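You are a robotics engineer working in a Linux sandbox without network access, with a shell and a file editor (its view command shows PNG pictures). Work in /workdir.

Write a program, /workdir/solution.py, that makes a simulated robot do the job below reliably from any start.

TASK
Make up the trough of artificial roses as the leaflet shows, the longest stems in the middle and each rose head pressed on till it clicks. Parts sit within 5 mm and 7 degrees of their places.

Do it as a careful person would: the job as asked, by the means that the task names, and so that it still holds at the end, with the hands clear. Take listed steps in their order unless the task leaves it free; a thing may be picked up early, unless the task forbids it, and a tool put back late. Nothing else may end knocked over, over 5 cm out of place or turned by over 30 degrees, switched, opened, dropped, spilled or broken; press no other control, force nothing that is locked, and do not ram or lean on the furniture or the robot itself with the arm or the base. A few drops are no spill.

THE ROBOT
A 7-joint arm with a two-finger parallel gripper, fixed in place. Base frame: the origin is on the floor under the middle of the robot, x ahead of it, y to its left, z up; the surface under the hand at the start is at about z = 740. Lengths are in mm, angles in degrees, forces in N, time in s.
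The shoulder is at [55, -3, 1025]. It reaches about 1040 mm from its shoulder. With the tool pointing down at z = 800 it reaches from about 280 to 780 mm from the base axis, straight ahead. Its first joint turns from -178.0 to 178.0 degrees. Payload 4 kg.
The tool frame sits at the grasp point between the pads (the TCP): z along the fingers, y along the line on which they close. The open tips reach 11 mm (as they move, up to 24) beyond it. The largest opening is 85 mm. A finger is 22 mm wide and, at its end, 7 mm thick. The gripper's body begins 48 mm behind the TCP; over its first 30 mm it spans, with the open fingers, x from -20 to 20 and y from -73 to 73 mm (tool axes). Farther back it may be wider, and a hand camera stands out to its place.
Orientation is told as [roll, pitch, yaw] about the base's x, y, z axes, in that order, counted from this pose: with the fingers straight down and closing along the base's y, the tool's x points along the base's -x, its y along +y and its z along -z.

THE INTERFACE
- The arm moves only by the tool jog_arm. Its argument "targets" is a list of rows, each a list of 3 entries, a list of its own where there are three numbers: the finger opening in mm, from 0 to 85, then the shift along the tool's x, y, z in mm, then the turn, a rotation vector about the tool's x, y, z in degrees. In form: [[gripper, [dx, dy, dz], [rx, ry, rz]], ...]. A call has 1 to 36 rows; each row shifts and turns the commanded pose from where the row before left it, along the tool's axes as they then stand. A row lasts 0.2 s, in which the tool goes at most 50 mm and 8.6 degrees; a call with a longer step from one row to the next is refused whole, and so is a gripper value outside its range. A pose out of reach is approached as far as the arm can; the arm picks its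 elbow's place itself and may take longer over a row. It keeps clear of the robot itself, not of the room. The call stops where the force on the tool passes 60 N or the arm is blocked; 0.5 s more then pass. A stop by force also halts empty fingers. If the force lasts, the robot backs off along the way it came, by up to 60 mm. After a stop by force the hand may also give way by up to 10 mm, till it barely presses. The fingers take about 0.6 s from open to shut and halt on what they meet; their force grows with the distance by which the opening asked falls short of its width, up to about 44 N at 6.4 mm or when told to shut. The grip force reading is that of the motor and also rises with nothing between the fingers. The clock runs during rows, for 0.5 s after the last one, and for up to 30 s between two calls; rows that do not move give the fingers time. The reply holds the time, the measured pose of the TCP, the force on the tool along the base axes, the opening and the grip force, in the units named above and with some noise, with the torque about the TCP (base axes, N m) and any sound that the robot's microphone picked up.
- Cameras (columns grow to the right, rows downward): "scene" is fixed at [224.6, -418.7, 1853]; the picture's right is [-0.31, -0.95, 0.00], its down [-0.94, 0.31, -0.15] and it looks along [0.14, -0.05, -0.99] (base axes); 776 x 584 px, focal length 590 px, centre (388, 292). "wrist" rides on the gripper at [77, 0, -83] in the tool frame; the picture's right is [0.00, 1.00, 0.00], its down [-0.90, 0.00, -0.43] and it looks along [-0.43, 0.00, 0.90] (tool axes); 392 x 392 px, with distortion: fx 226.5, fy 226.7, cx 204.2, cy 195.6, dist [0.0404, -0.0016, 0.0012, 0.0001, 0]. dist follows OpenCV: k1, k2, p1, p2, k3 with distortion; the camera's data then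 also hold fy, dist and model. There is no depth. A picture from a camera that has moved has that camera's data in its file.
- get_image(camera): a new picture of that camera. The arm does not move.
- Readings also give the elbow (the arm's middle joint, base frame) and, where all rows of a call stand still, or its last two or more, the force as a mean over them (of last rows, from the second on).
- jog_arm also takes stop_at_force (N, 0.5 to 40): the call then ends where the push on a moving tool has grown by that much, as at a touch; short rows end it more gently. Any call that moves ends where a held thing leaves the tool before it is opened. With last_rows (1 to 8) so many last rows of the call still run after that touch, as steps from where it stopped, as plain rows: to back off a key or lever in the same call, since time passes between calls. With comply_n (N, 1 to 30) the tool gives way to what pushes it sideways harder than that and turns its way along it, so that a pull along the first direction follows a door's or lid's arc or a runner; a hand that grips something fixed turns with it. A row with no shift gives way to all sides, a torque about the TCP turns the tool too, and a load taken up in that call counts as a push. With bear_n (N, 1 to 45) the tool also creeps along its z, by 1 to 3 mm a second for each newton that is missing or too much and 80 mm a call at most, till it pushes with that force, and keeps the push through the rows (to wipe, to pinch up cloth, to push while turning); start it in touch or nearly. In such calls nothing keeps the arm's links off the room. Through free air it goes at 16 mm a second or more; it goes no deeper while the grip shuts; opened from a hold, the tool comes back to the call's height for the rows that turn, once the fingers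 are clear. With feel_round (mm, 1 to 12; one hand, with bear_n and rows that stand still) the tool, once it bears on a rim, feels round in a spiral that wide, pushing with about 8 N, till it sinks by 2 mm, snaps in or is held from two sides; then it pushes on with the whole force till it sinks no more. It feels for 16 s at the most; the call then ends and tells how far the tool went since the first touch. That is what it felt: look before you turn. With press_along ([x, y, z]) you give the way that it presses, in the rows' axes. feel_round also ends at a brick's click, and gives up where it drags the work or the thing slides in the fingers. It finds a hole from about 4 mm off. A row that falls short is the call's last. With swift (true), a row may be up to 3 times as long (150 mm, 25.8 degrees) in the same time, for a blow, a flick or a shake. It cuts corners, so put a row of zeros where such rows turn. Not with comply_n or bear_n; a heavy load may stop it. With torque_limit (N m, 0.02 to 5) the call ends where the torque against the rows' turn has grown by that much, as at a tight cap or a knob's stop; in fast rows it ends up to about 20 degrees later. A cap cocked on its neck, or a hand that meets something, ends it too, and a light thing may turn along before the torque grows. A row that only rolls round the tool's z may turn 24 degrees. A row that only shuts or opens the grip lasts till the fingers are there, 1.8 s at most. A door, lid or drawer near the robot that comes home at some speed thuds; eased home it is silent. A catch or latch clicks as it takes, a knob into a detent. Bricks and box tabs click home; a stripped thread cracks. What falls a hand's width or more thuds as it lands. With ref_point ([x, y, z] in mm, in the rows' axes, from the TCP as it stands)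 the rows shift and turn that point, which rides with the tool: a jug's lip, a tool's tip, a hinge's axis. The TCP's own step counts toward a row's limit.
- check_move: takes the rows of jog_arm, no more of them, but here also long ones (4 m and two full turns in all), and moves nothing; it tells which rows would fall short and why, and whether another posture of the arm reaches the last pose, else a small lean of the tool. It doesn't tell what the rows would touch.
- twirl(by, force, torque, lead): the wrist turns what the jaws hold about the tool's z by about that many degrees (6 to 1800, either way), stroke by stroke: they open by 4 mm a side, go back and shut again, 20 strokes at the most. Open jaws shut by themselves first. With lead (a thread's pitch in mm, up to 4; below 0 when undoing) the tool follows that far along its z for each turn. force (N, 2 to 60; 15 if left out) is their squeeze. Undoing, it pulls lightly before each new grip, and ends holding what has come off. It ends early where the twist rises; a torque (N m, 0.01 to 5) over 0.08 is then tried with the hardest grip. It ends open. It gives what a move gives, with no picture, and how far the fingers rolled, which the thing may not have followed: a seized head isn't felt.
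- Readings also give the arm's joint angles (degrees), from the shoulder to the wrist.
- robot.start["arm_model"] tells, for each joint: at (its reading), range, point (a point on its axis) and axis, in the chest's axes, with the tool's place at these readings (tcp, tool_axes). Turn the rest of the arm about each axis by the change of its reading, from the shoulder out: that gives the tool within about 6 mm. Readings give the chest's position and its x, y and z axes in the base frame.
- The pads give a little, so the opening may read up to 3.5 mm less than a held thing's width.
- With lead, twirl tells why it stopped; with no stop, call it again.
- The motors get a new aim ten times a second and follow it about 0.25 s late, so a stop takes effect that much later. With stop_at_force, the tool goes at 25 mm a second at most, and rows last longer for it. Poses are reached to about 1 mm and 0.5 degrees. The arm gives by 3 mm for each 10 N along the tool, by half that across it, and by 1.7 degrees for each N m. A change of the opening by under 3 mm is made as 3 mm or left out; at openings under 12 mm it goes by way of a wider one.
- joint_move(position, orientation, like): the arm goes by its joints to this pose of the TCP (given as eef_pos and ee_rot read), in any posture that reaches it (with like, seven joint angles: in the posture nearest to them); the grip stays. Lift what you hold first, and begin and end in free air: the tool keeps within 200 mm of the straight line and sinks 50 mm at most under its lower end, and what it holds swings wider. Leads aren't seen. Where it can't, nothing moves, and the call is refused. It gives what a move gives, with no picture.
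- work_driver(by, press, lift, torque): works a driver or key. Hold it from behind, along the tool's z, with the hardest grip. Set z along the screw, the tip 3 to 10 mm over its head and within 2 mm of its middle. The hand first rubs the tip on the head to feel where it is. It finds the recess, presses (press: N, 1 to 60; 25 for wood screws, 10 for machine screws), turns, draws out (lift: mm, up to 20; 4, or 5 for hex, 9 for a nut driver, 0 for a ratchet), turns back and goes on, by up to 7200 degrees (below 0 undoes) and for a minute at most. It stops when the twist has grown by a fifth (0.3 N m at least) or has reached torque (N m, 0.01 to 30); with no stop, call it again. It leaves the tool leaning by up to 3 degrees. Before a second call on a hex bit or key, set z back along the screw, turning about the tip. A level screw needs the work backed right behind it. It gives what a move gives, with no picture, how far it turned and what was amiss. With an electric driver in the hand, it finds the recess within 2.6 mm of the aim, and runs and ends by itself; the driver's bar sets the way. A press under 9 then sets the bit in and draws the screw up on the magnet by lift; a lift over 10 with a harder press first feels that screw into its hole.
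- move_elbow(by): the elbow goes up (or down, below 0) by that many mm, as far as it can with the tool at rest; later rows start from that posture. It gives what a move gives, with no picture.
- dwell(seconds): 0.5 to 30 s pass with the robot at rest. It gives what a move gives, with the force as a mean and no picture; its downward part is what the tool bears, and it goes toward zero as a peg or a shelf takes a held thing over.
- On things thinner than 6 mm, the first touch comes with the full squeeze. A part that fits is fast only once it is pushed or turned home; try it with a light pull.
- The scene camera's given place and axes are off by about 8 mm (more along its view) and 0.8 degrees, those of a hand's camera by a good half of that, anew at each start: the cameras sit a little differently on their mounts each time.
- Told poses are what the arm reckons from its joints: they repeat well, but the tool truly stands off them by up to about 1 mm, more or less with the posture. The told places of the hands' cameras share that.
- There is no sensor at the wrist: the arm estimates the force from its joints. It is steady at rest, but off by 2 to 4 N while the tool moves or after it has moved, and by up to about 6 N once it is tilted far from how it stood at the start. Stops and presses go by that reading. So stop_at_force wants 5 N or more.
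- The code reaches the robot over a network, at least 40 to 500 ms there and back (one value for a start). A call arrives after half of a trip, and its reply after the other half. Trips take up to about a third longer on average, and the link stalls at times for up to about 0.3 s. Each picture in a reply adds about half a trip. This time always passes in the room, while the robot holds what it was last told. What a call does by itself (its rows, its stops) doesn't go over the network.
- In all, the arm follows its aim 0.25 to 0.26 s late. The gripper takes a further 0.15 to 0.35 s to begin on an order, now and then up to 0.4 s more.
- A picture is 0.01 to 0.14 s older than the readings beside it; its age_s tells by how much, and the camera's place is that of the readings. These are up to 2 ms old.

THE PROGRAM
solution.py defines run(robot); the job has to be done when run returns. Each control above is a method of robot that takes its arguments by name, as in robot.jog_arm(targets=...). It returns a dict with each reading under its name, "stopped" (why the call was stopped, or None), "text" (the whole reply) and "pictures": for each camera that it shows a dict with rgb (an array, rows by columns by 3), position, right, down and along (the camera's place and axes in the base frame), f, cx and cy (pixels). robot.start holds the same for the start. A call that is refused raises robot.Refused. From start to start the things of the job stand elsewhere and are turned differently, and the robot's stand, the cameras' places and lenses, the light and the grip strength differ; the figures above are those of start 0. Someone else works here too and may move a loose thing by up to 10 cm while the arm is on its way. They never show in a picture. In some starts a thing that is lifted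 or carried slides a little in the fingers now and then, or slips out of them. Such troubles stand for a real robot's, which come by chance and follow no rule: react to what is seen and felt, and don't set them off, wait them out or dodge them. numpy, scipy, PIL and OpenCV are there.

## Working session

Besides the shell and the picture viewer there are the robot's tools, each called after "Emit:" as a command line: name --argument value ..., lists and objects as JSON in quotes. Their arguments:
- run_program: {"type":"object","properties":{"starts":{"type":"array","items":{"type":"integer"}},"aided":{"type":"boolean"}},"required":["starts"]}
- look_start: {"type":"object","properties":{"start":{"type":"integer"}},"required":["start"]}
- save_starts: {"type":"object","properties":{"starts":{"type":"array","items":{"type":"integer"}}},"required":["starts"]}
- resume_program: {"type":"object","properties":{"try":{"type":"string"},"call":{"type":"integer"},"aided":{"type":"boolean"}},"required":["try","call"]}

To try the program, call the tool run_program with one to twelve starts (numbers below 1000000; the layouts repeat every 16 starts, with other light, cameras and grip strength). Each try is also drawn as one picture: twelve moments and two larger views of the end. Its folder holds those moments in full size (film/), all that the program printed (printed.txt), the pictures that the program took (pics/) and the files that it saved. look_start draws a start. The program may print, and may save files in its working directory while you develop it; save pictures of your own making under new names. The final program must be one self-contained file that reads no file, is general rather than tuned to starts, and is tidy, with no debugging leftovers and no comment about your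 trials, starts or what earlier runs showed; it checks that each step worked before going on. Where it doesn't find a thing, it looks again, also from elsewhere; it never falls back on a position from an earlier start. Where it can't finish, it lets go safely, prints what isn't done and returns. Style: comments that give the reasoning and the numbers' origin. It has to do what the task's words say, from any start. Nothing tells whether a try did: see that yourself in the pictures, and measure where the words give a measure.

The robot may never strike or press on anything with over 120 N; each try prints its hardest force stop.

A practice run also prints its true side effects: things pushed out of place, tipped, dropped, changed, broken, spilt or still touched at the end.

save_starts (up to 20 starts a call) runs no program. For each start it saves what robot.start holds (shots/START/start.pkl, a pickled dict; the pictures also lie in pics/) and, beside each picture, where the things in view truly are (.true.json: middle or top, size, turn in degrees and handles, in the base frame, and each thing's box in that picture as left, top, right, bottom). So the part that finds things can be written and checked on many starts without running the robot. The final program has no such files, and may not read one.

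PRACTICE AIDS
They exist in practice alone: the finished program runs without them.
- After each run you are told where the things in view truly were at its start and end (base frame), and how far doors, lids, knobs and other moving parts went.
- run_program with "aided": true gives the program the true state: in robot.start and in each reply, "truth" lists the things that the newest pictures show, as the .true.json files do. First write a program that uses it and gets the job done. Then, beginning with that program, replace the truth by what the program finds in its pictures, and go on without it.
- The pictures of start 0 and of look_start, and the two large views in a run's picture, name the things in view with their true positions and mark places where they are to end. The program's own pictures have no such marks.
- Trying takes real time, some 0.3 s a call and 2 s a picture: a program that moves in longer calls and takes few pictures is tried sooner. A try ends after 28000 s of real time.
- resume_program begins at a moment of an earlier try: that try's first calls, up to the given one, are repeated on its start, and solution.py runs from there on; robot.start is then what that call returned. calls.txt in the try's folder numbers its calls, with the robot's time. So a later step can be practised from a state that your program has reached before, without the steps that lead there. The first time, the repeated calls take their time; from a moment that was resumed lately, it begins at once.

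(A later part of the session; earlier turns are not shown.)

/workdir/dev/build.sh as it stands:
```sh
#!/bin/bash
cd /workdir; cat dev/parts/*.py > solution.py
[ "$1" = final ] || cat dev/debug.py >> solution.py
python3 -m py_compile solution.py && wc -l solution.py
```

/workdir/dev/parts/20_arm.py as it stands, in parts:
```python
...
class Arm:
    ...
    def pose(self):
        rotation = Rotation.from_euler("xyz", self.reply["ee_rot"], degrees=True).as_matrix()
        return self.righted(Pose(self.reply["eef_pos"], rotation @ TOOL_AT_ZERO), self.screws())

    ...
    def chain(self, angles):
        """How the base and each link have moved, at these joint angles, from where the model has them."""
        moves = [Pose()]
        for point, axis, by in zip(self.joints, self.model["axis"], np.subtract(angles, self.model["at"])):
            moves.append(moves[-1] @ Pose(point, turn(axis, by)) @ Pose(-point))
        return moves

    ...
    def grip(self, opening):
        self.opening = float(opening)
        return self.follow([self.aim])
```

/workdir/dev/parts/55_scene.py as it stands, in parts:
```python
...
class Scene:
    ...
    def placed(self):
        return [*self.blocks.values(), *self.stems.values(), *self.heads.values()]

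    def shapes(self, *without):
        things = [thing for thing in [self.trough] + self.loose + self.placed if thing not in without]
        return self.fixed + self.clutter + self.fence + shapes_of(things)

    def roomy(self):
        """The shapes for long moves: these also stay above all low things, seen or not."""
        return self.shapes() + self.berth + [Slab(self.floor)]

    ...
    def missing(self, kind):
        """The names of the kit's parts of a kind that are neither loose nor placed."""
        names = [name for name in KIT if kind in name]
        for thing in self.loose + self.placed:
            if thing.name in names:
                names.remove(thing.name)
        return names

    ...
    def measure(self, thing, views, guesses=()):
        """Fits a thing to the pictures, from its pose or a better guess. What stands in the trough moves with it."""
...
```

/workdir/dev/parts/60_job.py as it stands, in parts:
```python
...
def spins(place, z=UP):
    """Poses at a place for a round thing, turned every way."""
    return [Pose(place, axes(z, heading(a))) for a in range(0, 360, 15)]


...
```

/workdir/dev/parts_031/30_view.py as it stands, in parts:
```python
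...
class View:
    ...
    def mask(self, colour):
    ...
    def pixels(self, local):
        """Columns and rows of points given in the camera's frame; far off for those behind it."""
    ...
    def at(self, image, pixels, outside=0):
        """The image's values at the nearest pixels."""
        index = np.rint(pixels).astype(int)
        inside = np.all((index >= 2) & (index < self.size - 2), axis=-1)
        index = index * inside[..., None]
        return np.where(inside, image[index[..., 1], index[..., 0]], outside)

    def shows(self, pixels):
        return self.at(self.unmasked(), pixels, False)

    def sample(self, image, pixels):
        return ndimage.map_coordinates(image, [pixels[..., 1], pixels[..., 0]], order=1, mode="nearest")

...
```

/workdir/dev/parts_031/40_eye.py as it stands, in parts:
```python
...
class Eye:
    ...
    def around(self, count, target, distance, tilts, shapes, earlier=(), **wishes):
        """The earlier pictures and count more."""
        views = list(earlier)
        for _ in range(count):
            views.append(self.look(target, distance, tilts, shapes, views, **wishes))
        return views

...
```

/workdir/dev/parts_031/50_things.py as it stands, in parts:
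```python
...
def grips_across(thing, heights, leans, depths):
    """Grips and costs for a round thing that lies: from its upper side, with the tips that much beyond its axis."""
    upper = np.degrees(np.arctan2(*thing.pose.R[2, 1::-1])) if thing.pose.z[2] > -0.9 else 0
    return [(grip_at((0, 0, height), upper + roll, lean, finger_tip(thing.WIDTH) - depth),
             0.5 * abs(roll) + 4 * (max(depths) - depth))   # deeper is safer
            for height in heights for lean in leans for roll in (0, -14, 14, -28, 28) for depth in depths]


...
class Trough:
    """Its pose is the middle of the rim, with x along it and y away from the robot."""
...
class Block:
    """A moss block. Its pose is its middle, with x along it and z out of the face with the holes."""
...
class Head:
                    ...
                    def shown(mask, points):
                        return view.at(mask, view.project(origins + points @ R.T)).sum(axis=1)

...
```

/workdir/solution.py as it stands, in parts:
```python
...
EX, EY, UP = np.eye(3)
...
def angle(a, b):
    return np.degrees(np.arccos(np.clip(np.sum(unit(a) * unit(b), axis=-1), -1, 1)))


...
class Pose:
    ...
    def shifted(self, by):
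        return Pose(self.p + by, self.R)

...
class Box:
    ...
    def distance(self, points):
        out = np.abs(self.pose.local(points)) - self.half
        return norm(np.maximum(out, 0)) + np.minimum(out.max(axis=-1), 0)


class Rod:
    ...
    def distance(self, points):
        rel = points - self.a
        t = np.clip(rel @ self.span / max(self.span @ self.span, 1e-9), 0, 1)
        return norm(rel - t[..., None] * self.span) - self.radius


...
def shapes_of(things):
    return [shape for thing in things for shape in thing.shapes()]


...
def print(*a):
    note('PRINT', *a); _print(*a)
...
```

```bash
cd /workdir; rm dev/tumble.txt; grep -h "confirm" runs/035_*/notes.txt | cut -c1-90; dev/build.sh final; cat dev/parts/00_head.py; awk '{l=length($0); if(l>120) a++; if(l>130) b++} END{print a,b}' solution.py; python3 - <<'E'
import ast,re,collections
src=open('/workdir/solution.py').read(); t=ast.parse(src)
names=collections.Counter(re.findall(r'[A-Za-z_]\w*',re.sub(r'#.*','',src)))
for n in ast.walk(t):
    if isinstance(n,(ast.FunctionDef,ast.ClassDef)) and names[n.name]<2: print('unused',n.name)
    if isinstance(n,ast.Name) and isinstance(n.ctx,ast.Store) and names[n.id]<2: print('unused var',n.id,n.lineno)
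    if isinstance(n,ast.Attribute) and isinstance(n.ctx,ast.Store) and names[n.attr]<2: print('unused attr',n.attr,n.lineno)
    if isinstance(n,ast.FunctionDef):
        st={x.id for x in ast.walk(n) if isinstance(x,ast.Name) and isinstance(x.ctx,ast.Store)}|{a.arg for a in n.args.args}
        ld={x.id for x in ast.walk(n) if isinstance(x,ast.Name) and isinstance(x.ctx,ast.Load)}
        u=st-ld-{'_','self','cls'}
        if u: print(n.name,n.lineno,u)
E
grep -niE "trial|start[s ]|earlier|run[s ]|debug|practice" solution.py | grep -E '#|"""' | cut -c1-170; python3 -m pyflakes solution.py 2>&1 | head -3
```

```text
[190|p52] confirm [51, 52] moss block err[0.6 1.7 0.3] t0.0/0 True q0.80 off [-0.5 -0.9 -1
[300|p82] confirm [81, 82] moss block err[0.6 1.1 0.1] t0.0/0 True q0.99 off [-0.6 -0.1 -0
[317|p96] confirm [95, 96] moss block err[ 0.6  1.2 -0.2] t0.0/0 True q0.99 off [-0.7 -0.6
[622|p180] confirm [179, 180] moss block err[-0.   0.6 -0. ] t0.0/0 True q0.98 off [-0.3 -
[255|p71] confirm [70, 71] moss block err[-1.9  0.4 -0.8] t0.0/0 True q0.73 off [ 1.2  0. 
[447|p125] confirm [124, 125] moss block err[-0.8  0.5 -0.2] t0.0/0 True q1.01 off [-0.1 -
2362 solution.py
"""Makes up the rose trough in the leaflet's order.

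Moss blocks go into the two bays, stems into the moss from the outside in (short, medium, long),
and the heads onto them (yellow, pink, white). Everything is measured with the hand camera, whose
mount is calibrated first. Every move is planned against a model of what the pictures showed.
Lengths are in mm, angles in degrees, forces in N; places are in the base frame unless stated.
"""
import contextlib
import copy
import itertools

import cv2
import numpy as np
from scipy import ndimage
from scipy.spatial import cKDTree
from scipy.spatial.transform import Rotation

29 4
unused run
unused __matmul__
unused __call__
342:        """How long the ways to these poses are, from start or from where the tool is."""
417:        """Runs one row for each pose; gives the reason if the call was stopped."""
836:        """Takes a picture of the target points, from a direction unlike the earlier pictures'.
877:        """The earlier pictures and count more."""
1411:    """A pose whose z runs through the points for as long as can be, with its origin amid them."""
2284:        # A stem has 2 degrees of play in its hole. It is set plumb, so that the push runs along it.
python3.13: No module named pyflakes
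```

```bash
cd /workdir && ls && wc -l solution.py dev/parts/*.py && awk 'length>120{print FILENAME": "FNR": "length}' dev/parts/*.py
```

```text
__pycache__
data
dev
pics
runs
shots
solution.py
start0
  2362 solution.py
    17 dev/parts/00_head.py
   163 dev/parts/10_geom.py
   311 dev/parts/20_arm.py
   303 dev/parts/30_view.py
   181 dev/parts/40_eye.py
   608 dev/parts/50_things.py
   350 dev/parts/55_scene.py
   429 dev/parts/60_job.py
  4724 total
dev/parts/20_arm.py: 71: 122
dev/parts/20_arm.py: 86: 129
dev/parts/20_arm.py: 303: 134
dev/parts/30_view.py: 68: 130
dev/parts/30_view.py: 93: 121
dev/parts/30_view.py: 239: 131
dev/parts/30_view.py: 281: 127
dev/parts/40_eye.py: 168: 122
dev/parts/40_eye.py: 181: 125
dev/parts/50_things.py: 52: 126
dev/parts/50_things.py: 62: 130
dev/parts/50_things.py: 80: 123
dev/parts/50_things.py: 238: 124
dev/parts/50_things.py: 357: 122
dev/parts/50_things.py: 543: 125
dev/parts/50_things.py: 565: 124
dev/parts/50_things.py: 566: 130
dev/parts/50_things.py: 571: 121
dev/parts/55_scene.py: 53: 126
dev/parts/55_scene.py: 119: 130
dev/parts/55_scene.py: 151: 125
dev/parts/55_scene.py: 192: 123
dev/parts/55_scene.py: 231: 122
dev/parts/55_scene.py: 334: 125
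dev/parts/60_job.py: 81: 132
dev/parts/60_job.py: 106: 126
dev/parts/60_job.py: 108: 134
dev/parts/60_job.py: 384: 122
dev/parts/60_job.py: 405: 123
```

```bash
cd /workdir && cp -r dev/parts dev/parts_before_wrap && awk 'length>120{print FILENAME":"FNR":\n"$0}' dev/parts/*.py; cat dev/build.sh; cat dev/parts/00_head.py
```

```text
dev/parts/20_arm.py:71:
        """Whether the joints stand otherwise than the reach model has them: bent the other way, wound up or at a stop."""
dev/parts/20_arm.py:86:
                         for moved, point, axis in zip(self.chain(self.reply["joint angles"]), self.joints, self.model["axis"])])
dev/parts/20_arm.py:303:
                        self._take(self.robot.joint_move(position=pose.p.tolist(), orientation=turned.tolist(), like=angles.tolist()))
dev/parts/30_view.py:68:
            found = ((hue - low) % 360 <= high - low) & (saturation >= least) & (saturation <= most) & (saturation * value > 0.03)
dev/parts/30_view.py:93:
        bent = [x * radial + 2 * p1 * x * y + p2 * (r2 + 2 * x * x), y * radial + 2 * p2 * x * y + p1 * (r2 + 2 * y * y)]
dev/parts/30_view.py:239:
    return max((min(a, b) for (a, one), (b, other) in itertools.combinations(rated, 2) if 20 < angle(one, other) < 160), default=0)
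dev/parts/30_view.py:281:
            total, count = total + np.where(inside, 1, np.where(other, 0, -1)) * view.shows(pixels), count + view.shows(pixels)
dev/parts/40_eye.py:168:
            image, valid = (cv2.warpPerspective(i, warp, tuple(first.size), flags=cv2.INTER_LINEAR | cv2.WARP_INVERSE_MAP)
dev/parts/40_eye.py:181:
    return first.pose(local), np.select([first.at(first.mask(n), first.pixels(local), False) for n in names], names, "white")
dev/parts/50_things.py:52:
        bays = [edge_points(rectangle(x - 75.15, x + 75.15, -25.85, 25.85, 0), 6) * [[[1]], [[1]], [[-1]]] for x in self.BAYS]
dev/parts/50_things.py:62:
        return [Edges(view, self.pose, view.rgb[..., 0], outline[:, keep & (outline[1, :, k] != 0)], reach, 0.02) for k in (0, 1)]
dev/parts/50_things.py:80:
        return [self.pose @ Pose((corner[0] + out * x, corner[1] + y, z)).nudged((0, 0, 0, 9 * tilt, -4.5 * out * tilt, 0))
dev/parts/50_things.py:238:
                    ratio = view.sample(view.rgb[..., 1], inside) / np.median(view.sample(view.rgb[..., 1], beside), axis=1)
dev/parts/50_things.py:357:
                 for grip, cost in grips_across(self, np.arange(self.length - 14, 95, -10), (32, 45, 58, 70), (13, 9, 5))]
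dev/parts/50_things.py:543:
                    scores += 1.5 * shown(view.mask("green"), seen) - 0.5 * len(seen) - 6 * shown(view.mask("green"), beside)
dev/parts/50_things.py:565:
            return [(grip_at((0, 0, 32), spin, lean, 5), abs(lean - 25)) for spin in range(0, 360, 15) for lean in (18, 25)]
dev/parts/50_things.py:566:
        return [(grip, cost + 0.5 * angle(grip.z, -UP)) for grip, cost in grips_across(self, [32], (25, 35, 45, 55), (16, 12, 8))]
dev/parts/50_things.py:571:
            return [(grip_at((0, 0, 32), spin, lean, 5), lean / 3) for spin in range(0, 360, 15) for lean in (0, 20, 40)]
dev/parts/55_scene.py:53:
        return self.trough.pose((Trough.BAYS[number // 3] + Block.HOLES[number % 3], 0, 50 - Trough.DEPTH - Block.HOLE_DEPTH))
dev/parts/55_scene.py:119:
        return self.measure(self.trough, self.eye.around(2, marks, 300, (15, 30), self.roomy(), screens=self.shapes(self.trough)))
dev/parts/55_scene.py:151:
        """Checks that a block or head is in its place, from elsewhere too if need be; else it no longer counts as placed."""
dev/parts/55_scene.py:192:
        """Looks over the table, ahead first and then farther to either side; gives it, roughly placed, and the picture."""
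dev/parts/55_scene.py:231:
            self.measure(self.trough, views, [trough.pose.shifted(along * trough.pose.x) for along in range(-30, 31, 15)])
dev/parts/55_scene.py:334:
                if distance(shapes_of(self.loose) + known, head.pose((0, 0, 30))) > 12 and head.name in self.missing("head"):
dev/parts/60_job.py:81:
                thing.pose = min(spins(thing.pose.p, -UP), key=lambda pose: self.choose_grip(thing, thing.holds(), [pose], pose)[0])
dev/parts/60_job.py:106:
        block.pose = max((block.pose.nudged((0, 0, 0, roll, 0, 0)) for roll in (0, 90, 180, 270)), key=lambda pose: pose.z[2])
dev/parts/60_job.py:108:
        edgewise = [place.nudged((0, 0, 6, 60 * way, 0, 0)) for place in flat for way in (1, -1) if way * holes @ block.pose.y > -0.5]
dev/parts/60_job.py:384:
            grips = [(grip, cost + 2 * min(angle(grip.y, astray), angle(grip.y, -astray))) for grip, cost in head.holds()]
dev/parts/60_job.py:405:
                + [(self.set_plumb, hole, f"the check of rose {hole + 1}") for hole in range(6) if hole not in self.plumb])
#!/bin/bash
cd /workdir; cat dev/parts/*.py > solution.py
[ "$1" = final ] || cat dev/debug.py >> solution.py
python3 -m py_compile solution.py && wc -l solution.py
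"""Makes up the rose trough in the leaflet's order.

Moss blocks go into the two bays, stems into the moss from the outside in (short, medium, long),
and the heads onto them (yellow, pink, white). Everything is measured with the hand camera, whose
mount is calibrated first. Every move is planned against a model of what the pictures showed.
Lengths are in mm, angles in degrees, forces in N; places are in the base frame unless stated.
"""
import contextlib
import copy
import itertools

import cv2
import numpy as np
from scipy import ndimage
from scipy.spatial import cKDTree
from scipy.spatial.transform import Rotation
```

```bash
cd /workdir && cat dev/parts/60_job.py
```

```text
# ---------------------------------------------------------------------------------------------
# Taking, carrying and letting go
# ---------------------------------------------------------------------------------------------
RISE = 50                                       # grips are reached from this far above
CLEAR = 45                                      # and left by going back this far along the fingers


def way_up(R):
    """The steepest direction that stays between the pads."""
    return unit(UP - R[..., 2:, 1] * R[..., 1])


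def raised(poses, heights=(0, 5, 10)):
    """Where a thing may be let go over these poses, so that the fingers keep off what is under it."""
    return [pose.shifted(height * UP) for height in heights for pose in poses]


class Hand:
    def __init__(self, arm, eye, scene):
        self.arm, self.eye, self.scene = arm, eye, scene
        self.held = None
        self.in_hand = None                     # the held thing's pose in the tool frame
        self.origin = self.gripped = None       # its pose and its in_hand as the fingers closed

    def _rate(self, tools, shapes, opening, width):
        """Costs of tool poses at which the fingers work between opening and width; inf if ruled out."""
        arm, p, R = self.arm, np.array([tool.p for tool in tools]), np.array([tool.R for tool in tools])
        up, back = way_up(R), -R[..., 2]
        ease = np.min([arm.ease(p + way, R) for way in (0, RISE * up, CLEAR * back)], axis=0)
        room = np.where(ease > -4, np.inf, -1)  # as a last resort, right up to the limit
        for way, gap in [(0, width)] + [(way, opening) for way in (0, 12 * up, 28 * up, RISE * up, CLEAR * back)]:
            left = room > 0.5
            if left.any():
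                room[left] = np.minimum(room[left], arm.clearance((p + way)[left], R[left], shapes, gap))
        costs = 4 * (10 - room).clip(0) + 30 * (2.5 - room).clip(0) + 1.5 * (14 - ease).clip(0) + 60 * (-ease).clip(0)
        return np.where(room > 0.5, costs, np.inf)

    def choose_end(self, thing, in_hand, ends):
        """The best of the thing's possible end poses for this grip, or the first of equals: (cost, pose)."""
        tools = [end @ in_hand.inverse() for end in ends]
        costs = self._rate(tools, self.scene.shapes(thing), thing.WIDTH + 10, thing.WIDTH)
        return costs.min(), ends[costs.argmin()]

    def choose_grip(self, thing, grips, ends, pose=None):
        """The best grip that also suits one of the end poses: (cost, grip, opening).

        With pose, the thing is thought to be there.
        """
        tools = [(pose or thing.pose) @ grip for grip, _ in grips]
        shapes, choices = self.scene.shapes(thing), []
        for narrow, opening in enumerate(thing.OPENINGS):
            costs = self._rate(tools, shapes, opening, thing.WIDTH)
            choices += [(cost + own + 12 * narrow, grip, opening) for cost, (grip, own) in zip(costs, grips)]
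        best = (np.inf, None, OPEN)
        for cost, grip, opening in sorted(choices, key=lambda choice: choice[0])[:15 if pose else 100]:
            if cost >= best[0]:
                break
            cost += self.choose_end(thing, grip.inverse(), ends)[0]
            if cost < best[0]:
                best = (cost, grip, opening)
        return best

    def take(self, name, ends):
        """Picks up the handiest loose part of that name, gripped so that it can go to one of the ends.

        A part that is awkward to grip is first laid down at a better place, and so is one that lies on it
        or leaves the fingers no room.
        """
        scene = self.scene
        for shifts_left in (3, 2, 1, 0):
            things = [thing for thing in scene.loose if thing.name == name]
            in_the_way = [thing for thing in things if scene.trough.under(thing.pose(thing.balls()[:, :3]))]
            rated = [(self.choose_grip(thing, thing.grips(), ends)[0], thing) for thing in in_the_way or things]
            cost, thing = min(rated, key=lambda pair: min(pair[0], 500) + 100 * len(scene.lying_on(pair[1])))
            if isinstance(thing, Block) and thing.pose.z[2] < 0.7:
                self.tumble(thing)
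                raise Setback(f"the {name} had to be rolled over")
            if isinstance(thing, Head) and thing.pose.z[2] < -0.9:      # it is turned over toward its x
                thing.pose = min(spins(thing.pose.p, -UP), key=lambda pose: self.choose_grip(thing, thing.holds(), [pose], pose)[0])
            # What could be shifted, where to, and up to which cost that pays.
            plans = [(other, scene.resting_places(other), np.inf) for other in scene.lying_on(thing)]
            if cost == np.inf and isinstance(thing, Head):
                plans += [(other, scene.resting_places(other), 75) for other in scene.beside(thing, 25)[:2]]
            if cost > 75:
                plans.append((thing, self._handy_places(thing, ends, cost - 25), cost - 30))
            if cost == np.inf:
                plans += [(other, scene.resting_places(other), np.inf) for other in scene.beside(thing, 60)[:2]]
            plans = [(part, places) for part, places, most in plans
                     if places and self.choose_grip(part, part.holds(), raised(places))[0] < most]
            if not (plans and shifts_left):
                break
            part, places = plans[0]
            self.pick(part, part.holds, raised(places))
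            scene.loose.append(self.lay(places))
        return self.pick(thing, thing.grips, ends)

    def tumble(self, block):
        """Rolls a block a quarter turn, so that its holes come nearer the top.

        It is set firmly on an edge at 60 degrees, where the gripper still clears the board, and tips
        the rest of the way. One that is too awkward for that is only shifted to a free place.
        """
        holes = block.pose.z
        block.pose = max((block.pose.nudged((0, 0, 0, roll, 0, 0)) for roll in (0, 90, 180, 270)), key=lambda pose: pose.z[2])
        flat = self.scene.resting_places(block)
        edgewise = [place.nudged((0, 0, 6, 60 * way, 0, 0)) for place in flat for way in (1, -1) if way * holes @ block.pose.y > -0.5]
        if not flat:
            raise Setback(f"there is no place for the {block.name}")
        if self.choose_grip(block, block.grips(), edgewise)[1]:
            self.pick(block, block.grips, edgewise)
            end = self.choose_end(block, self.in_hand, edgewise)[1]
            self.lower([end.shifted(25 * UP), end])
            self.release()
        else:
            self.pick(block, block.holds, raised(flat))
            self.lay(flat)

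    def _handy_places(self, thing, ends, most):
        """Some free places from which taking the thing to the ends would cost less than most."""
        trial, rated = copy.copy(thing), []
        for trial.pose in self.scene.resting_places(thing):
            rated.append((self.choose_grip(thing, trial.grips(), ends, trial.pose)[0], trial.pose))
        return [place for cost, place in rated if cost < min(most, min(cost for cost, _ in rated) + 20)]

    def pick(self, thing, grips, ends):
        """Measures a loose part, takes it by the best that the function grips offers, and lifts it."""
        arm, scene = self.arm, self.scene
        views = scene.locate(thing)
        _, grip, opening = self.choose_grip(thing, grips(), ends)
        if grip is None:
            raise Setback(f"the {thing.name} can't be reached")
        tool = thing.pose @ grip
        up = way_up(tool.R)
        arm.grip(opening)
        arm.travel(tool.shifted(RISE * up), scene.roomy())
        # The arm's error differs by a millimetre between postures, so this picture counts most.
        scene.measure(thing, views + 3 * [self.eye.snap()])
        tool = thing.pose @ grip
        arm.line(tool.shifted(RISE * up))
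        if arm.line(tool, 5, stop_at_force=7):
            arm.line(tool.shifted(RISE * up))
            raise Setback(f"the hand met something on its way to the {thing.name}")
        arm.grip(0)
        if not self._fills(thing):
            arm.grip(opening)
            arm.line(tool.shifted(RISE * up))
            raise Setback(f"the fingers did not close on the {thing.name}")
        scene.loose.remove(thing)
        self.held, self.origin, self.gripped = thing, thing.pose, grip.inverse()
        thing.on_peg = False
        self._hold(self.gripped)
        if arm.line(tool.shifted(40 * up), 10):
            raise Setback(f"the {thing.name} did not come up")
        return thing

    def _fills(self, thing):
        """Whether the opening fits the thing; the pads give 3.5, and a block held aslant reads wider."""
        return -4 < self.arm.gap - thing.WIDTH < 6

    def _hold(self, in_hand):
        balls = self.held.balls()
        self.in_hand, self.arm.load = in_hand, np.c_[in_hand(balls[:, :3]), balls[:, 3]]

    def sight(self, target, marks, end):
        """Two pictures of the target's marks from beside the pose end, which also gauge the held thing.

        With the hand turned as it will be there, the arm's own errors are the same, and drop out.
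        """
        arm, scene, thing = self.arm, self.scene, self.held
        shapes, screens = scene.roomy(), scene.shapes(target)
        greens = shapes_of(t for t in scene.loose + scene.placed if isinstance(t, (Block, Stem)) and t is not target)
        greens += target.shapes()[1:]           # a stem's leaves
        ends = [end.shifted(reach * heading(a)) for reach in (55, 80) for a in range(0, 360, 30)]
        costs = []
        for pose in ends:
            thing.pose, tool = pose, pose @ self.in_hand.inverse()
            view, p, R = self.eye.foresee(tool), tool.p[None], tool.R[None]
            unseen = ~view.shows(view.project(marks)) | hidden(marks, view.pose.p, screens + thing.shapes())
            # Green on green gives no edges: follow the lines of sight on beyond the points.
            past = [points + 12 * unit(points - view.pose.p) for points in (marks, thing.tips())]
            muddled = sum(hidden(points, 2 * points - view.pose.p, greens, 300).mean() for points in past)
            free = arm.ease(p, R)[0] > 1 and arm.clearance(p, R, shapes, load=arm.load)[0] > 10
            costs.append(3 * unseen.mean() + 3 * muddled + norm(pose.p - end.p) / 200 if free else np.inf)
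        sides = [self.eye.foresee(pose @ self.in_hand.inverse()).pose.p - marks.mean(axis=0) for pose in ends]
        pairs = [(costs[i] + 1.1 * costs[j] - min(angle(level(sides[i]), level(sides[j])), 70) / 35, i, j)
                 for i, j in itertools.permutations(range(len(ends)), 2)]
        cost, *chosen = min(pairs)
        if cost == np.inf:
            raise Setback(f"there is no room beside the {target.name}")
        views = []
        for k in chosen:
            arm.travel(ends[k] @ self.in_hand.inverse(), shapes)
            views.append(self.eye.snap())
            self.gauge(views[-1])
        return views

    def gauge(self, view, screens=()):
        """Measures how the thing sits now.

        A shift along the camera's line of sight does not show. So each measure starts from the
        grip, and expects what happens there: the thing slides the way it hangs, now or as it was
        lifted, and a block that has met something turns between the pads.
        """
        thing, tool, view = self.held, view.tool, copy.copy(view)
        thing.screens, view.screens = list(screens), []
        up = way_up(tool.R)
        hang = Pose(tool.p, axes(up, np.cross(tool.y, up)))
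        across = 0.7 + 2.5 * norm(level(tool.R @ self.gripped.R @ self.origin.R[2]))
        best = (0.3, tool @ self.in_hand)
        for pivot, slide in itertools.product(thing.PIVOTS, (0, 8)):
            thing.pose = (tool.nudged((0, 0, 0, 0, pivot, 0)) @ self.gripped).shifted(-slide * up)
            agreed = fit(thing, [view], (12, 8, 5, 3, 3, 2), (across, 0.7, 4, 0.7, 0.4 * len(thing.PIVOTS), 0.7), hang)
            if agreed > best[0] + 0.05:
                best = (agreed, thing.pose)
            if agreed > 0.55:
                break
        thing.pose = best[1]
        self._hold(tool.inverse() @ thing.pose)
        return best[0]

    def suppose(self, offset):
        """After a miss: takes the thing to sit that far off along the pads, where pictures tell least."""
        self._hold(self.in_hand.shifted(offset * unit(np.cross(EY, self.arm.aim.R[2]))))

    def lower(self, path, force=7):
        """Takes the held thing through the poses of a path until it bears; gives the height that is left."""
        arm, tools = self.arm, [pose @ self.in_hand.inverse() for pose in path]
        arm.travel(tools[0].shifted(8 * UP), self.scene.shapes())
        self.eye.snap()                         # for where the tool truly is, to half a millimetre
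        arm.line(tools[0])
        rows = [row for a, b in zip(tools, tools[1:]) for row in a.steps_to(b, 3, 1.5) + [b, b]]
        arm.follow(rows, stop_at_force=force)
        if not self._fills(self.held):
            raise Setback(f"the {self.held.name} has slipped out")
        return (arm.pose.p - tools[-1].p)[2]

    def back_off(self, height):
        self.arm.line(self.arm.aim.shifted(height * UP), 10)

    def lay(self, places):
        """Sets the held thing down at the best of these poses."""
        cost, end = self.choose_end(self.held, self.in_hand, raised(places))
        if cost == np.inf:
            raise Setback(f"there is no place for the {self.held.name}")
        self.lower([end.shifted(25 * UP), end])
        thing = self.release()
        thing.pose = min(places, key=lambda place: norm(place.p - end.p) + norm(place.turn_to(end)))
        thing.surface = self.scene.surface(end.p)
        return thing

    def put_back(self):
        """Sets down what is still held: where it came from, or else on a free place."""
        if self.held:
            self.arm.grip(0)
        for back in (True, False):
            if self.held and self._fills(self.held):
                with contextlib.suppress(Setback):
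                    self.lay([self.origin] if back else self.scene.resting_places(self.held))
        self.held = self.arm.load = None
        self.arm.grip(OPEN)

    def release(self):
        """Opens and lifts the hand clear; gives the thing."""
        arm, thing = self.arm, self.held
        thing.pose, self.held, arm.load = arm.pose @ self.in_hand, None, None
        arm.grip(thing.WIDTH + 10)
        arm.follow([arm.aim])
        arm.line(arm.aim.shifted(-CLEAR * arm.aim.z), 10)
        return thing


# ---------------------------------------------------------------------------------------------
# The job
# ---------------------------------------------------------------------------------------------
def spins(place, z=UP):
    """Poses at a place for a round thing, turned every way."""
    return [Pose(place, axes(z, heading(a))) for a in range(0, 360, 15)]


class Job:
    def __init__(self, robot):
        self.arm = Arm(robot)
        self.eye = Eye(robot, self.arm)
        self.scene = Scene(self.arm, self.eye)
        self.hand = Hand(self.arm, self.eye, self.scene)
        self.plumb = set()                      # the holes whose finished roses have been checked

    def seat_block(self, bay):
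        scene, hand, trough = self.scene, self.hand, self.scene.trough

        def ends():
            return raised(scene.seats(bay), (10, 14, 18))    # the fingers have to stay over the rim

        block = hand.take(Block.name, ends())
        for _ in range(3):
            end = hand.choose_end(block, hand.in_hand, ends())[1]
            views = hand.sight(trough, trough.landmarks(bay), end.shifted(65 * UP))
            before = trough.pose
            scene.track_trough(bay, views)
            end = trough.pose @ before.inverse() @ end
            # Sliding the trough takes 5 N. A block that catches turns in the fingers, which only a picture tells.
            hand.lower(trough.way_in(bay, end), force=14)
            hand.gauge(self.eye.snap(), trough.shapes())
            if trough.pose.local(block.corners() - 50 * block.pose.z)[:, 2].max() < -4:
                break
            hand.back_off(50)
        else:
            raise Setback("the block does not go into its bay")
        hand.release()
        block.pose, scene.blocks[bay] = max(scene.seats(bay), key=lambda seat: seat.x @ end.x), block
        scene.confirm(block)

    def plant_stem(self, hole):
        scene, hand, trough = self.scene, self.hand, self.scene.trough
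        stem = hand.take(STEMS[hole], spins(scene.hole(hole)))
        for offset in (0, 4, -4, 8, -8):        # a hole catches the foot from 3.5 off
            end = hand.choose_end(stem, hand.in_hand, spins(scene.hole(hole)))[1]
            scene.track_trough(hole // 3, hand.sight(trough, trough.landmarks(hole // 3), end.shifted(60 * UP)))
            hand.suppose(offset)
            end = Pose(scene.hole(hole), axes(UP, end.x))
            if hand.lower([end.shifted(40 * UP), end]) < 15:
                break
            hand.back_off(30)
        else:
            raise Setback("the stem does not go into its hole")
        hand.release()
        stem.pose, scene.stems[hole] = end, stem
        try:
            scene.measure_lean(hole)
        except Setback:
            scene.forget(stem)
            raise

    def press_head(self, hole):
        arm, scene, hand, stem = self.arm, self.scene, self.hand, self.scene.stems[hole]
        head = hand.take(HEADS[hole], spins(stem.top - Head.SOCKET * UP))
        for offset in (0, 3, -3, 5, -5):
            end = hand.choose_end(head, hand.in_hand, spins(stem.top - Head.SOCKET * UP))[1]
            marks = stem.pose([6 * heading(a) + (stem.length - z) * UP for a in range(0, 360, 90) for z in (4, 20)])
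            scene.measure_lean(hole, hand.sight(stem, marks, end.shifted(32 * UP)))
            hand.suppose(offset)
            end = Pose(stem.top - Head.SOCKET * stem.pose.z, axes(stem.pose.z, end.x))
            arm.sounds = ""
            if 3 < hand.lower([end.shifted(16 * end.z), end.shifted(-4 * end.z)]) < 9:
                break
            hand.back_off(20)
        else:
            raise Setback("the head does not go onto its stem")
        # A stem has 2 degrees of play in its hole. It is set plumb, so that the push runs along it.
        stem.pose = Pose(scene.hole(hole), axes(UP, stem.pose.x))
        end = Pose(stem.top - Head.SOCKET * UP, axes(UP, end.x))
        tool = end @ hand.in_hand.inverse()

        def push(height):
            arm.line(Pose(level(tool.p) + height * UP, tool.R), 1)

        # The arm yields, so each step adds some 3 N. The click takes about 20 N, and from 45 N the
        # head would slide in the fingers. It is 2 mm from home at the touch.
        touch = arm.pose.p[2]
        for depth in np.arange(7, 45, 2.5):
            push(touch - depth)
            if "snap" in arm.sounds or arm.force[2] > 36 or arm.pose.p[2] < touch - 6:
                break
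        push(arm.pose.p[2] + 0.3)
        if "snap" not in arm.sounds:
            raise Setback("the head does not click")
        hand.release()
        head.pose, scene.heads[hole] = end, head
        scene.confirm(head)

    def set_plumb(self, hole):
        """A jolt may have swung a rose by up to 6 mm. Then the fingers close round it, without gripping."""
        arm, scene, hand, stem, head = self.arm, self.scene, self.hand, self.scene.stems[hole], self.scene.heads[hole]
        for tries_left in (2, 1, 0):
            scene.measure_lean(hole)
            head.pose = stem.pose.nudged((0, 0, stem.length - Head.SOCKET, 0, 0, 0))
            plumb = Pose(scene.hole(hole) + (stem.length - Head.SOCKET) * UP)
            astray = level(head.pose((0, 0, 22)) - plumb.p)
            if norm(astray) < (3.3 if tries_left else 5):
                self.plumb.add(hole)
                return
            grips = [(grip, cost + 2 * min(angle(grip.y, astray), angle(grip.y, -astray))) for grip, cost in head.holds()]
            _, grip, opening = hand.choose_grip(head, grips, [plumb], plumb)
            if grip is None or not tries_left:
                continue
            tool = plumb @ grip
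            arm.grip(opening)
            arm.travel(tool.shifted(RISE * way_up(tool.R)), scene.roomy())
            self.eye.snap()
            if not arm.line(tool, 5, stop_at_force=7):
                arm.grip(head.WIDTH + 3)
                arm.follow([arm.aim] * 4)
                arm.grip(opening)
            arm.line(tool.shifted(-CLEAR * tool.z), 10)
        raise Setback(f"the {head.name} stands {norm(astray):.1f} mm out of plumb")

    def steps(self):
        """What is left to do, in the leaflet's order: the steps, their places and what they are about."""
        scene, holes = self.scene, (0, 5, 1, 4, 2, 3)
        return ([(self.seat_block, bay, Block.name) for bay in (0, 1) if bay not in scene.blocks]
                + [(self.plant_stem, hole, STEMS[hole]) for hole in holes if hole not in scene.stems]
                + [(self.press_head, hole, HEADS[hole]) for hole in holes if hole not in scene.heads]
                + [(self.set_plumb, hole, f"the check of rose {hole + 1}") for hole in range(6) if hole not in self.plumb])

    def work(self):
        """Gives up after six setbacks in a row that no further part in its place has made good."""
        scene, setbacks, fewest = self.scene, 0, len(self.steps())
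        while self.steps() and setbacks < 6:
            try:
                if not scene.known:
                    scene.survey()
                step, place, _ = self.steps()[0]
                step(place)
                if len(self.steps()) < fewest:
                    setbacks, fewest = 0, len(self.steps())
            except Setback as setback:
                print(f"Setback: {setback}.")
                setbacks, scene.known = setbacks + 1, False
                self.hand.put_back()
        with contextlib.suppress(Setback):
            scene.withdraw()
        left = [name for _, _, name in self.steps()]
        print(f"Not done: {', '.join(left)}." if left else "The trough is made up.")


def run(robot):
    Job(robot).work()
```

```bash
cd /workdir && cp solution.py dev/solution_before_wrap.py && python3 - <<'EOF'
import re
def sub(f,*pairs):
    p='/workdir/dev/parts/'+f; s=open(p).read()
    for a,b in pairs:
        assert s.count(a)==1,(f,a,s.count(a))
        s=s.replace(a,b)
    open(p,'w').write(s)
def brk(f, *items):
    """items: (unique text after which to break, indent)"""
    p='/workdir/dev/parts/'+f; s=open(p).read()
    for a,rest,ind in items:
        t=a+' '+rest
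        assert s.count(t)==1,(f,t,s.count(t))
        i=s.index(t); ls=s.rfind('\n',0,i)+1
        if ind is None:
            # align with the innermost open bracket
            st=[]
            for k,c in enumerate(s[ls:i+len(a)]):
                if c in '([{': st.append(k)
                elif c in ')]}': st.pop()
            assert st,(f,t)
            n=st[-1]+1
        else: n=ind
        s=s.replace(t,a+'\n'+' '*n+rest)
    open(p,'w').write(s)
sub('20_arm.py',('"""Whether the joints stand otherwise than the reach model has them: bent the other way, wound up or at a stop."""',
 '"""Whether the joints differ from the reach model\'s: bent the other way, wound up or at a stop."""'))
brk('20_arm.py',('for moved, point, axis','in zip(self.chain(',25),('orientation=turned.tolist(),','like=',None))
sub('30_view.py',('found = ((hue - low) % 360 <= high - low) & (saturation >= least) & (saturation <= most) & (saturation * value > 0.03)',
 'found = (((hue - low) % 360 <= high - low) & (saturation >= least) & (saturation <= most)\n                     & (saturation * value > 0.03))'),
 ('            total, count = total + np.where(inside, 1, np.where(other, 0, -1)) * view.shows(pixels), count + view.shows(pixels)',
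  '            total = total + np.where(inside, 1, np.where(other, 0, -1)) * view.shows(pixels)\n            count = count + view.shows(pixels)'))
brk('30_view.py',('(r2 + 2 * x * x),','y * radial',None),('itertools.combinations(rated, 2)','if 20 <',None))
brk('40_eye.py',('tuple(first.size),','flags=cv2.INTER_LINEAR',None))
sub('40_eye.py',('    return first.pose(local), np.select([first.at(first.mask(n), first.pixels(local), False) for n in names], names, "white")',
 '    coloured = [first.at(first.mask(name), first.pixels(local), False) for name in names]\n    return first.pose(local), np.select(coloured, names, "white")'))
brk('50_things.py',('* [[[1]], [[1]], [[-1]]]','for x in self.BAYS',None),('reach, 0.02)','for k in (0, 1)]',None),
 ('for grip, cost in grips_across(self, np.arange(self.length - 14, 95, -10),','(32, 45',None),
 ('abs(lean - 25))','for spin in',None),('angle(grip.z, -UP))','for grip, cost in grips_across(self, [32]',None),('lean / 3)','for spin in',None))
sub('50_things.py',('ratio = view.sample(view.rgb[..., 1], inside) / np.median(view.sample(view.rgb[..., 1], beside), axis=1)',
 'green = view.rgb[..., 1]\n                    ratio = view.sample(green, inside) / np.median(view.sample(green, beside), axis=1)'),
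 ('scores += 1.5 * shown(view.mask("green"), seen) - 0.5 * len(seen) - 6 * shown(view.mask("green"), beside)',
  'green = view.mask("green")\n                    scores += 1.5 * shown(green, seen) - 0.5 * len(seen) - 6 * shown(green, beside)'))
sub('55_scene.py',('        return self.trough.pose((Trough.BAYS[number // 3] + Block.HOLES[number % 3], 0, 50 - Trough.DEPTH - Block.HOLE_DEPTH))',
 '        along = Trough.BAYS[number // 3] + Block.HOLES[number % 3]\n        return self.trough.pose((along, 0, 50 - Trough.DEPTH - Block.HOLE_DEPTH))'),
 ('        return self.measure(self.trough, self.eye.around(2, marks, 300, (15, 30), self.roomy(), screens=self.shapes(self.trough)))',
  '        views = self.eye.around(2, marks, 300, (15, 30), self.roomy(), screens=self.shapes(self.trough))\n        return self.measure(self.trough, views)'),
 ('"""Checks that a block or head is in its place, from elsewhere too if need be; else it no longer counts as placed."""',
  '"""Checks that a block or head is in its place, from elsewhere too if need be; else it is forgotten."""'),
 ('"""Looks over the table, ahead first and then farther to either side; gives it, roughly placed, and the picture."""',
  '"""Looks over the table, ahead first and then to either side; gives it, roughly placed, and the picture."""'),
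 ('if distance(shapes_of(self.loose) + known, head.pose((0, 0, 30))) > 12 and head.name in self.missing("head"):',
  'if (distance(shapes_of(self.loose) + known, head.pose((0, 0, 30))) > 12\n                        and head.name in self.missing("head")):'))
brk('55_scene.py',('self.measure(self.trough, views,','[trough.pose.shifted(along',None))
brk('60_job.py',('min(spins(thing.pose.p, -UP),','key=lambda',None),('for roll in (0, 90, 180, 270)),','key=lambda',None),
 ('60 * way, 0, 0))','for place in flat',None),('angle(grip.y, -astray)))','for grip, cost in head',None),
 ('f"the check of rose {hole + 1}")','for hole in range(6)',None))
EOF
awk 'length>120{print FILENAME":"FNR":\n"$0}' dev/parts/*.py; diff -r dev/parts_before_wrap dev/parts; sed -n 72,84p dev/parts/50_things.py
```

```text
dev/parts/50_things.py:82:
        return [self.pose @ Pose((corner[0] + out * x, corner[1] + y, z)).nudged((0, 0, 0, 9 * tilt, -4.5 * out * tilt, 0))
diff -r dev/parts_before_wrap/20_arm.py dev/parts/20_arm.py
71c71
<         """Whether the joints stand otherwise than the reach model has them: bent the other way, wound up or at a stop."""
---
>         """Whether the joints differ from the reach model's: bent the other way, wound up or at a stop."""
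86c86,87
<                          for moved, point, axis in zip(self.chain(self.reply["joint angles"]), self.joints, self.model["axis"])])
---
>                          for moved, point, axis
>                          in zip(self.chain(self.reply["joint angles"]), self.joints, self.model["axis"])])
303c304,305
<                         self._take(self.robot.joint_move(position=pose.p.tolist(), orientation=turned.tolist(), like=angles.tolist()))
---
>                         self._take(self.robot.joint_move(position=pose.p.tolist(), orientation=turned.tolist(),
>                                                          like=angles.tolist()))
diff -r dev/parts_before_wrap/30_view.py dev/parts/30_view.py
68c68,69
<             found = ((hue - low) % 360 <= high - low) & (saturation >= least) & (saturation <= most) & (saturation * value > 0.03)
---
>             found = (((hue - low) % 360 <= high - low) & (saturation >= least) & (saturation <= most)
>                      & (saturation * value > 0.03))
93c94,95
<         bent = [x * radial + 2 * p1 * x * y + p2 * (r2 + 2 * x * x), y * radial + 2 * p2 * x * y + p1 * (r2 + 2 * y * y)]
---
>         bent = [x * radial + 2 * p1 * x * y + p2 * (r2 + 2 * x * x),
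>                 y * radial + 2 * p2 * x * y + p1 * (r2 + 2 * y * y)]
239c241,242
<     return max((min(a, b) for (a, one), (b, other) in itertools.combinations(rated, 2) if 20 < angle(one, other) < 160), default=0)
---
>     return max((min(a, b) for (a, one), (b, other) in itertools.combinations(rated, 2)
>                 if 20 < angle(one, other) < 160), default=0)
281c284,285
<             total, count = total + np.where(inside, 1, np.where(other, 0, -1)) * view.shows(pixels), count + view.shows(pixels)
---
>             total = total + np.where(inside, 1, np.where(other, 0, -1)) * view.shows(pixels)
>             count = count + view.shows(pixels)
diff -r dev/parts_before_wrap/40_eye.py dev/parts/40_eye.py
168c168,169
<             image, valid = (cv2.warpPerspective(i, warp, tuple(first.size), flags=cv2.INTER_LINEAR | cv2.WARP_INVERSE_MAP)
---
>             image, valid = (cv2.warpPerspective(i, warp, tuple(first.size),
>                                                 flags=cv2.INTER_LINEAR | cv2.WARP_INVERSE_MAP)
181c182,183
<     return first.pose(local), np.select([first.at(first.mask(n), first.pixels(local), False) for n in names], names, "white")
---
>     coloured = [first.at(first.mask(name), first.pixels(local), False) for name in names]
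>     return first.pose(local), np.select(coloured, names, "white")
diff -r dev/parts_before_wrap/50_things.py dev/parts/50_things.py
52c52,53
<         bays = [edge_points(rectangle(x - 75.15, x + 75.15, -25.85, 25.85, 0), 6) * [[[1]], [[1]], [[-1]]] for x in self.BAYS]
---
>         bays = [edge_points(rectangle(x - 75.15, x + 75.15, -25.85, 25.85, 0), 6) * [[[1]], [[1]], [[-1]]]
>                 for x in self.BAYS]
62c63,64
<         return [Edges(view, self.pose, view.rgb[..., 0], outline[:, keep & (outline[1, :, k] != 0)], reach, 0.02) for k in (0, 1)]
---
>         return [Edges(view, self.pose, view.rgb[..., 0], outline[:, keep & (outline[1, :, k] != 0)], reach, 0.02)
>                 for k in (0, 1)]
238c240,241
<                     ratio = view.sample(view.rgb[..., 1], inside) / np.median(view.sample(view.rgb[..., 1], beside), axis=1)
---
>                     green = view.rgb[..., 1]
>                     ratio = view.sample(green, inside) / np.median(view.sample(green, beside), axis=1)
357c360,361
<                  for grip, cost in grips_across(self, np.arange(self.length - 14, 95, -10), (32, 45, 58, 70), (13, 9, 5))]
---
>                  for grip, cost in grips_across(self, np.arange(self.length - 14, 95, -10),
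>                                                 (32, 45, 58, 70), (13, 9, 5))]
543c547,548
<                     scores += 1.5 * shown(view.mask("green"), seen) - 0.5 * len(seen) - 6 * shown(view.mask("green"), beside)
---
>                     green = view.mask("green")
>                     scores += 1.5 * shown(green, seen) - 0.5 * len(seen) - 6 * shown(green, beside)
565,566c570,573
<             return [(grip_at((0, 0, 32), spin, lean, 5), abs(lean - 25)) for spin in range(0, 360, 15) for lean in (18, 25)]
<         return [(grip, cost + 0.5 * angle(grip.z, -UP)) for grip, cost in grips_across(self, [32], (25, 35, 45, 55), (16, 12, 8))]
---
>             return [(grip_at((0, 0, 32), spin, lean, 5), abs(lean - 25))
>                     for spin in range(0, 360, 15) for lean in (18, 25)]
>         return [(grip, cost + 0.5 * angle(grip.z, -UP))
>                 for grip, cost in grips_across(self, [32], (25, 35, 45, 55), (16, 12, 8))]
571c578,579
<             return [(grip_at((0, 0, 32), spin, lean, 5), lean / 3) for spin in range(0, 360, 15) for lean in (0, 20, 40)]
---
>             return [(grip_at((0, 0, 32), spin, lean, 5), lean / 3)
>                     for spin in range(0, 360, 15) for lean in (0, 20, 40)]
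diff -r dev/parts_before_wrap/55_scene.py dev/parts/55_scene.py
53c53,54
<         return self.trough.pose((Trough.BAYS[number // 3] + Block.HOLES[number % 3], 0, 50 - Trough.DEPTH - Block.HOLE_DEPTH))
---
>         along = Trough.BAYS[number // 3] + Block.HOLES[number % 3]
>         return self.trough.pose((along, 0, 50 - Trough.DEPTH - Block.HOLE_DEPTH))
119c120,121
<         return self.measure(self.trough, self.eye.around(2, marks, 300, (15, 30), self.roomy(), screens=self.shapes(self.trough)))
---
>         views = self.eye.around(2, marks, 300, (15, 30), self.roomy(), screens=self.shapes(self.trough))
>         return self.measure(self.trough, views)
151c153
<         """Checks that a block or head is in its place, from elsewhere too if need be; else it no longer counts as placed."""
---
>         """Checks that a block or head is in its place, from elsewhere too if need be; else it is forgotten."""
192c194
<         """Looks over the table, ahead first and then farther to either side; gives it, roughly placed, and the picture."""
---
>         """Looks over the table, ahead first and then to either side; gives it, roughly placed, and the picture."""
231c233,234
<             self.measure(self.trough, views, [trough.pose.shifted(along * trough.pose.x) for along in range(-30, 31, 15)])
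---
>             self.measure(self.trough, views,
>                          [trough.pose.shifted(along * trough.pose.x) for along in range(-30, 31, 15)])
334c337,338
<                 if distance(shapes_of(self.loose) + known, head.pose((0, 0, 30))) > 12 and head.name in self.missing("head"):
---
>                 if (distance(shapes_of(self.loose) + known, head.pose((0, 0, 30))) > 12
>                         and head.name in self.missing("head")):
diff -r dev/parts_before_wrap/60_job.py dev/parts/60_job.py
81c81,82
<                 thing.pose = min(spins(thing.pose.p, -UP), key=lambda pose: self.choose_grip(thing, thing.holds(), [pose], pose)[0])
---
>                 thing.pose = min(spins(thing.pose.p, -UP),
>                                  key=lambda pose: self.choose_grip(thing, thing.holds(), [pose], pose)[0])
106c107,108
<         block.pose = max((block.pose.nudged((0, 0, 0, roll, 0, 0)) for roll in (0, 90, 180, 270)), key=lambda pose: pose.z[2])
---
>         block.pose = max((block.pose.nudged((0, 0, 0, roll, 0, 0)) for roll in (0, 90, 180, 270)),
>                          key=lambda pose: pose.z[2])
108c110,111
<         edgewise = [place.nudged((0, 0, 6, 60 * way, 0, 0)) for place in flat for way in (1, -1) if way * holes @ block.pose.y > -0.5]
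---
>         edgewise = [place.nudged((0, 0, 6, 60 * way, 0, 0))
>                     for place in flat for way in (1, -1) if way * holes @ block.pose.y > -0.5]
384c387,388
<             grips = [(grip, cost + 2 * min(angle(grip.y, astray), angle(grip.y, -astray))) for grip, cost in head.holds()]
---
>             grips = [(grip, cost + 2 * min(angle(grip.y, astray), angle(grip.y, -astray)))
>                      for grip, cost in head.holds()]
405c409,410
<                 + [(self.set_plumb, hole, f"the check of rose {hole + 1}") for hole in range(6) if hole not in self.plumb])
---
>                 + [(self.set_plumb, hole, f"the check of rose {hole + 1}")
>                    for hole in range(6) if hole not in self.plumb])
        Tilted, it dips its lowest corner in, well clear of the walls, and draws that into the bay's
        corner by the divider. The trough is loose and gives way, which takes up 2 mm of error.
        It then comes just off the walls, which would hold it by friction, and levels out.
        """
        out = np.sign(self.BAYS[bay])
        rest = self.pose.inverse() @ end
        corner = rest.p - Block.SIZE / 2 * (out, 1, 1)
        # The corner's distances from the two walls, its height over the rim, and how much of the tilt is left.
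        stages = [(3.5, 3.5, 6, 1), (3.5, 3.5, -4.5, 1), (-1.7, -1.4, -4.5, 1), (-0.8, -0.8, -4.5, 1),
                  (-0.8, -0.8, -5.5, 0), (-0.8, -0.8, corner[2], 0)]
        return [self.pose @ Pose((corner[0] + out * x, corner[1] + y, z)).nudged((0, 0, 0, 9 * tilt, -4.5 * out * tilt, 0))
                @ rest.shifted(-corner) for x, y, z, tilt in stages]
```

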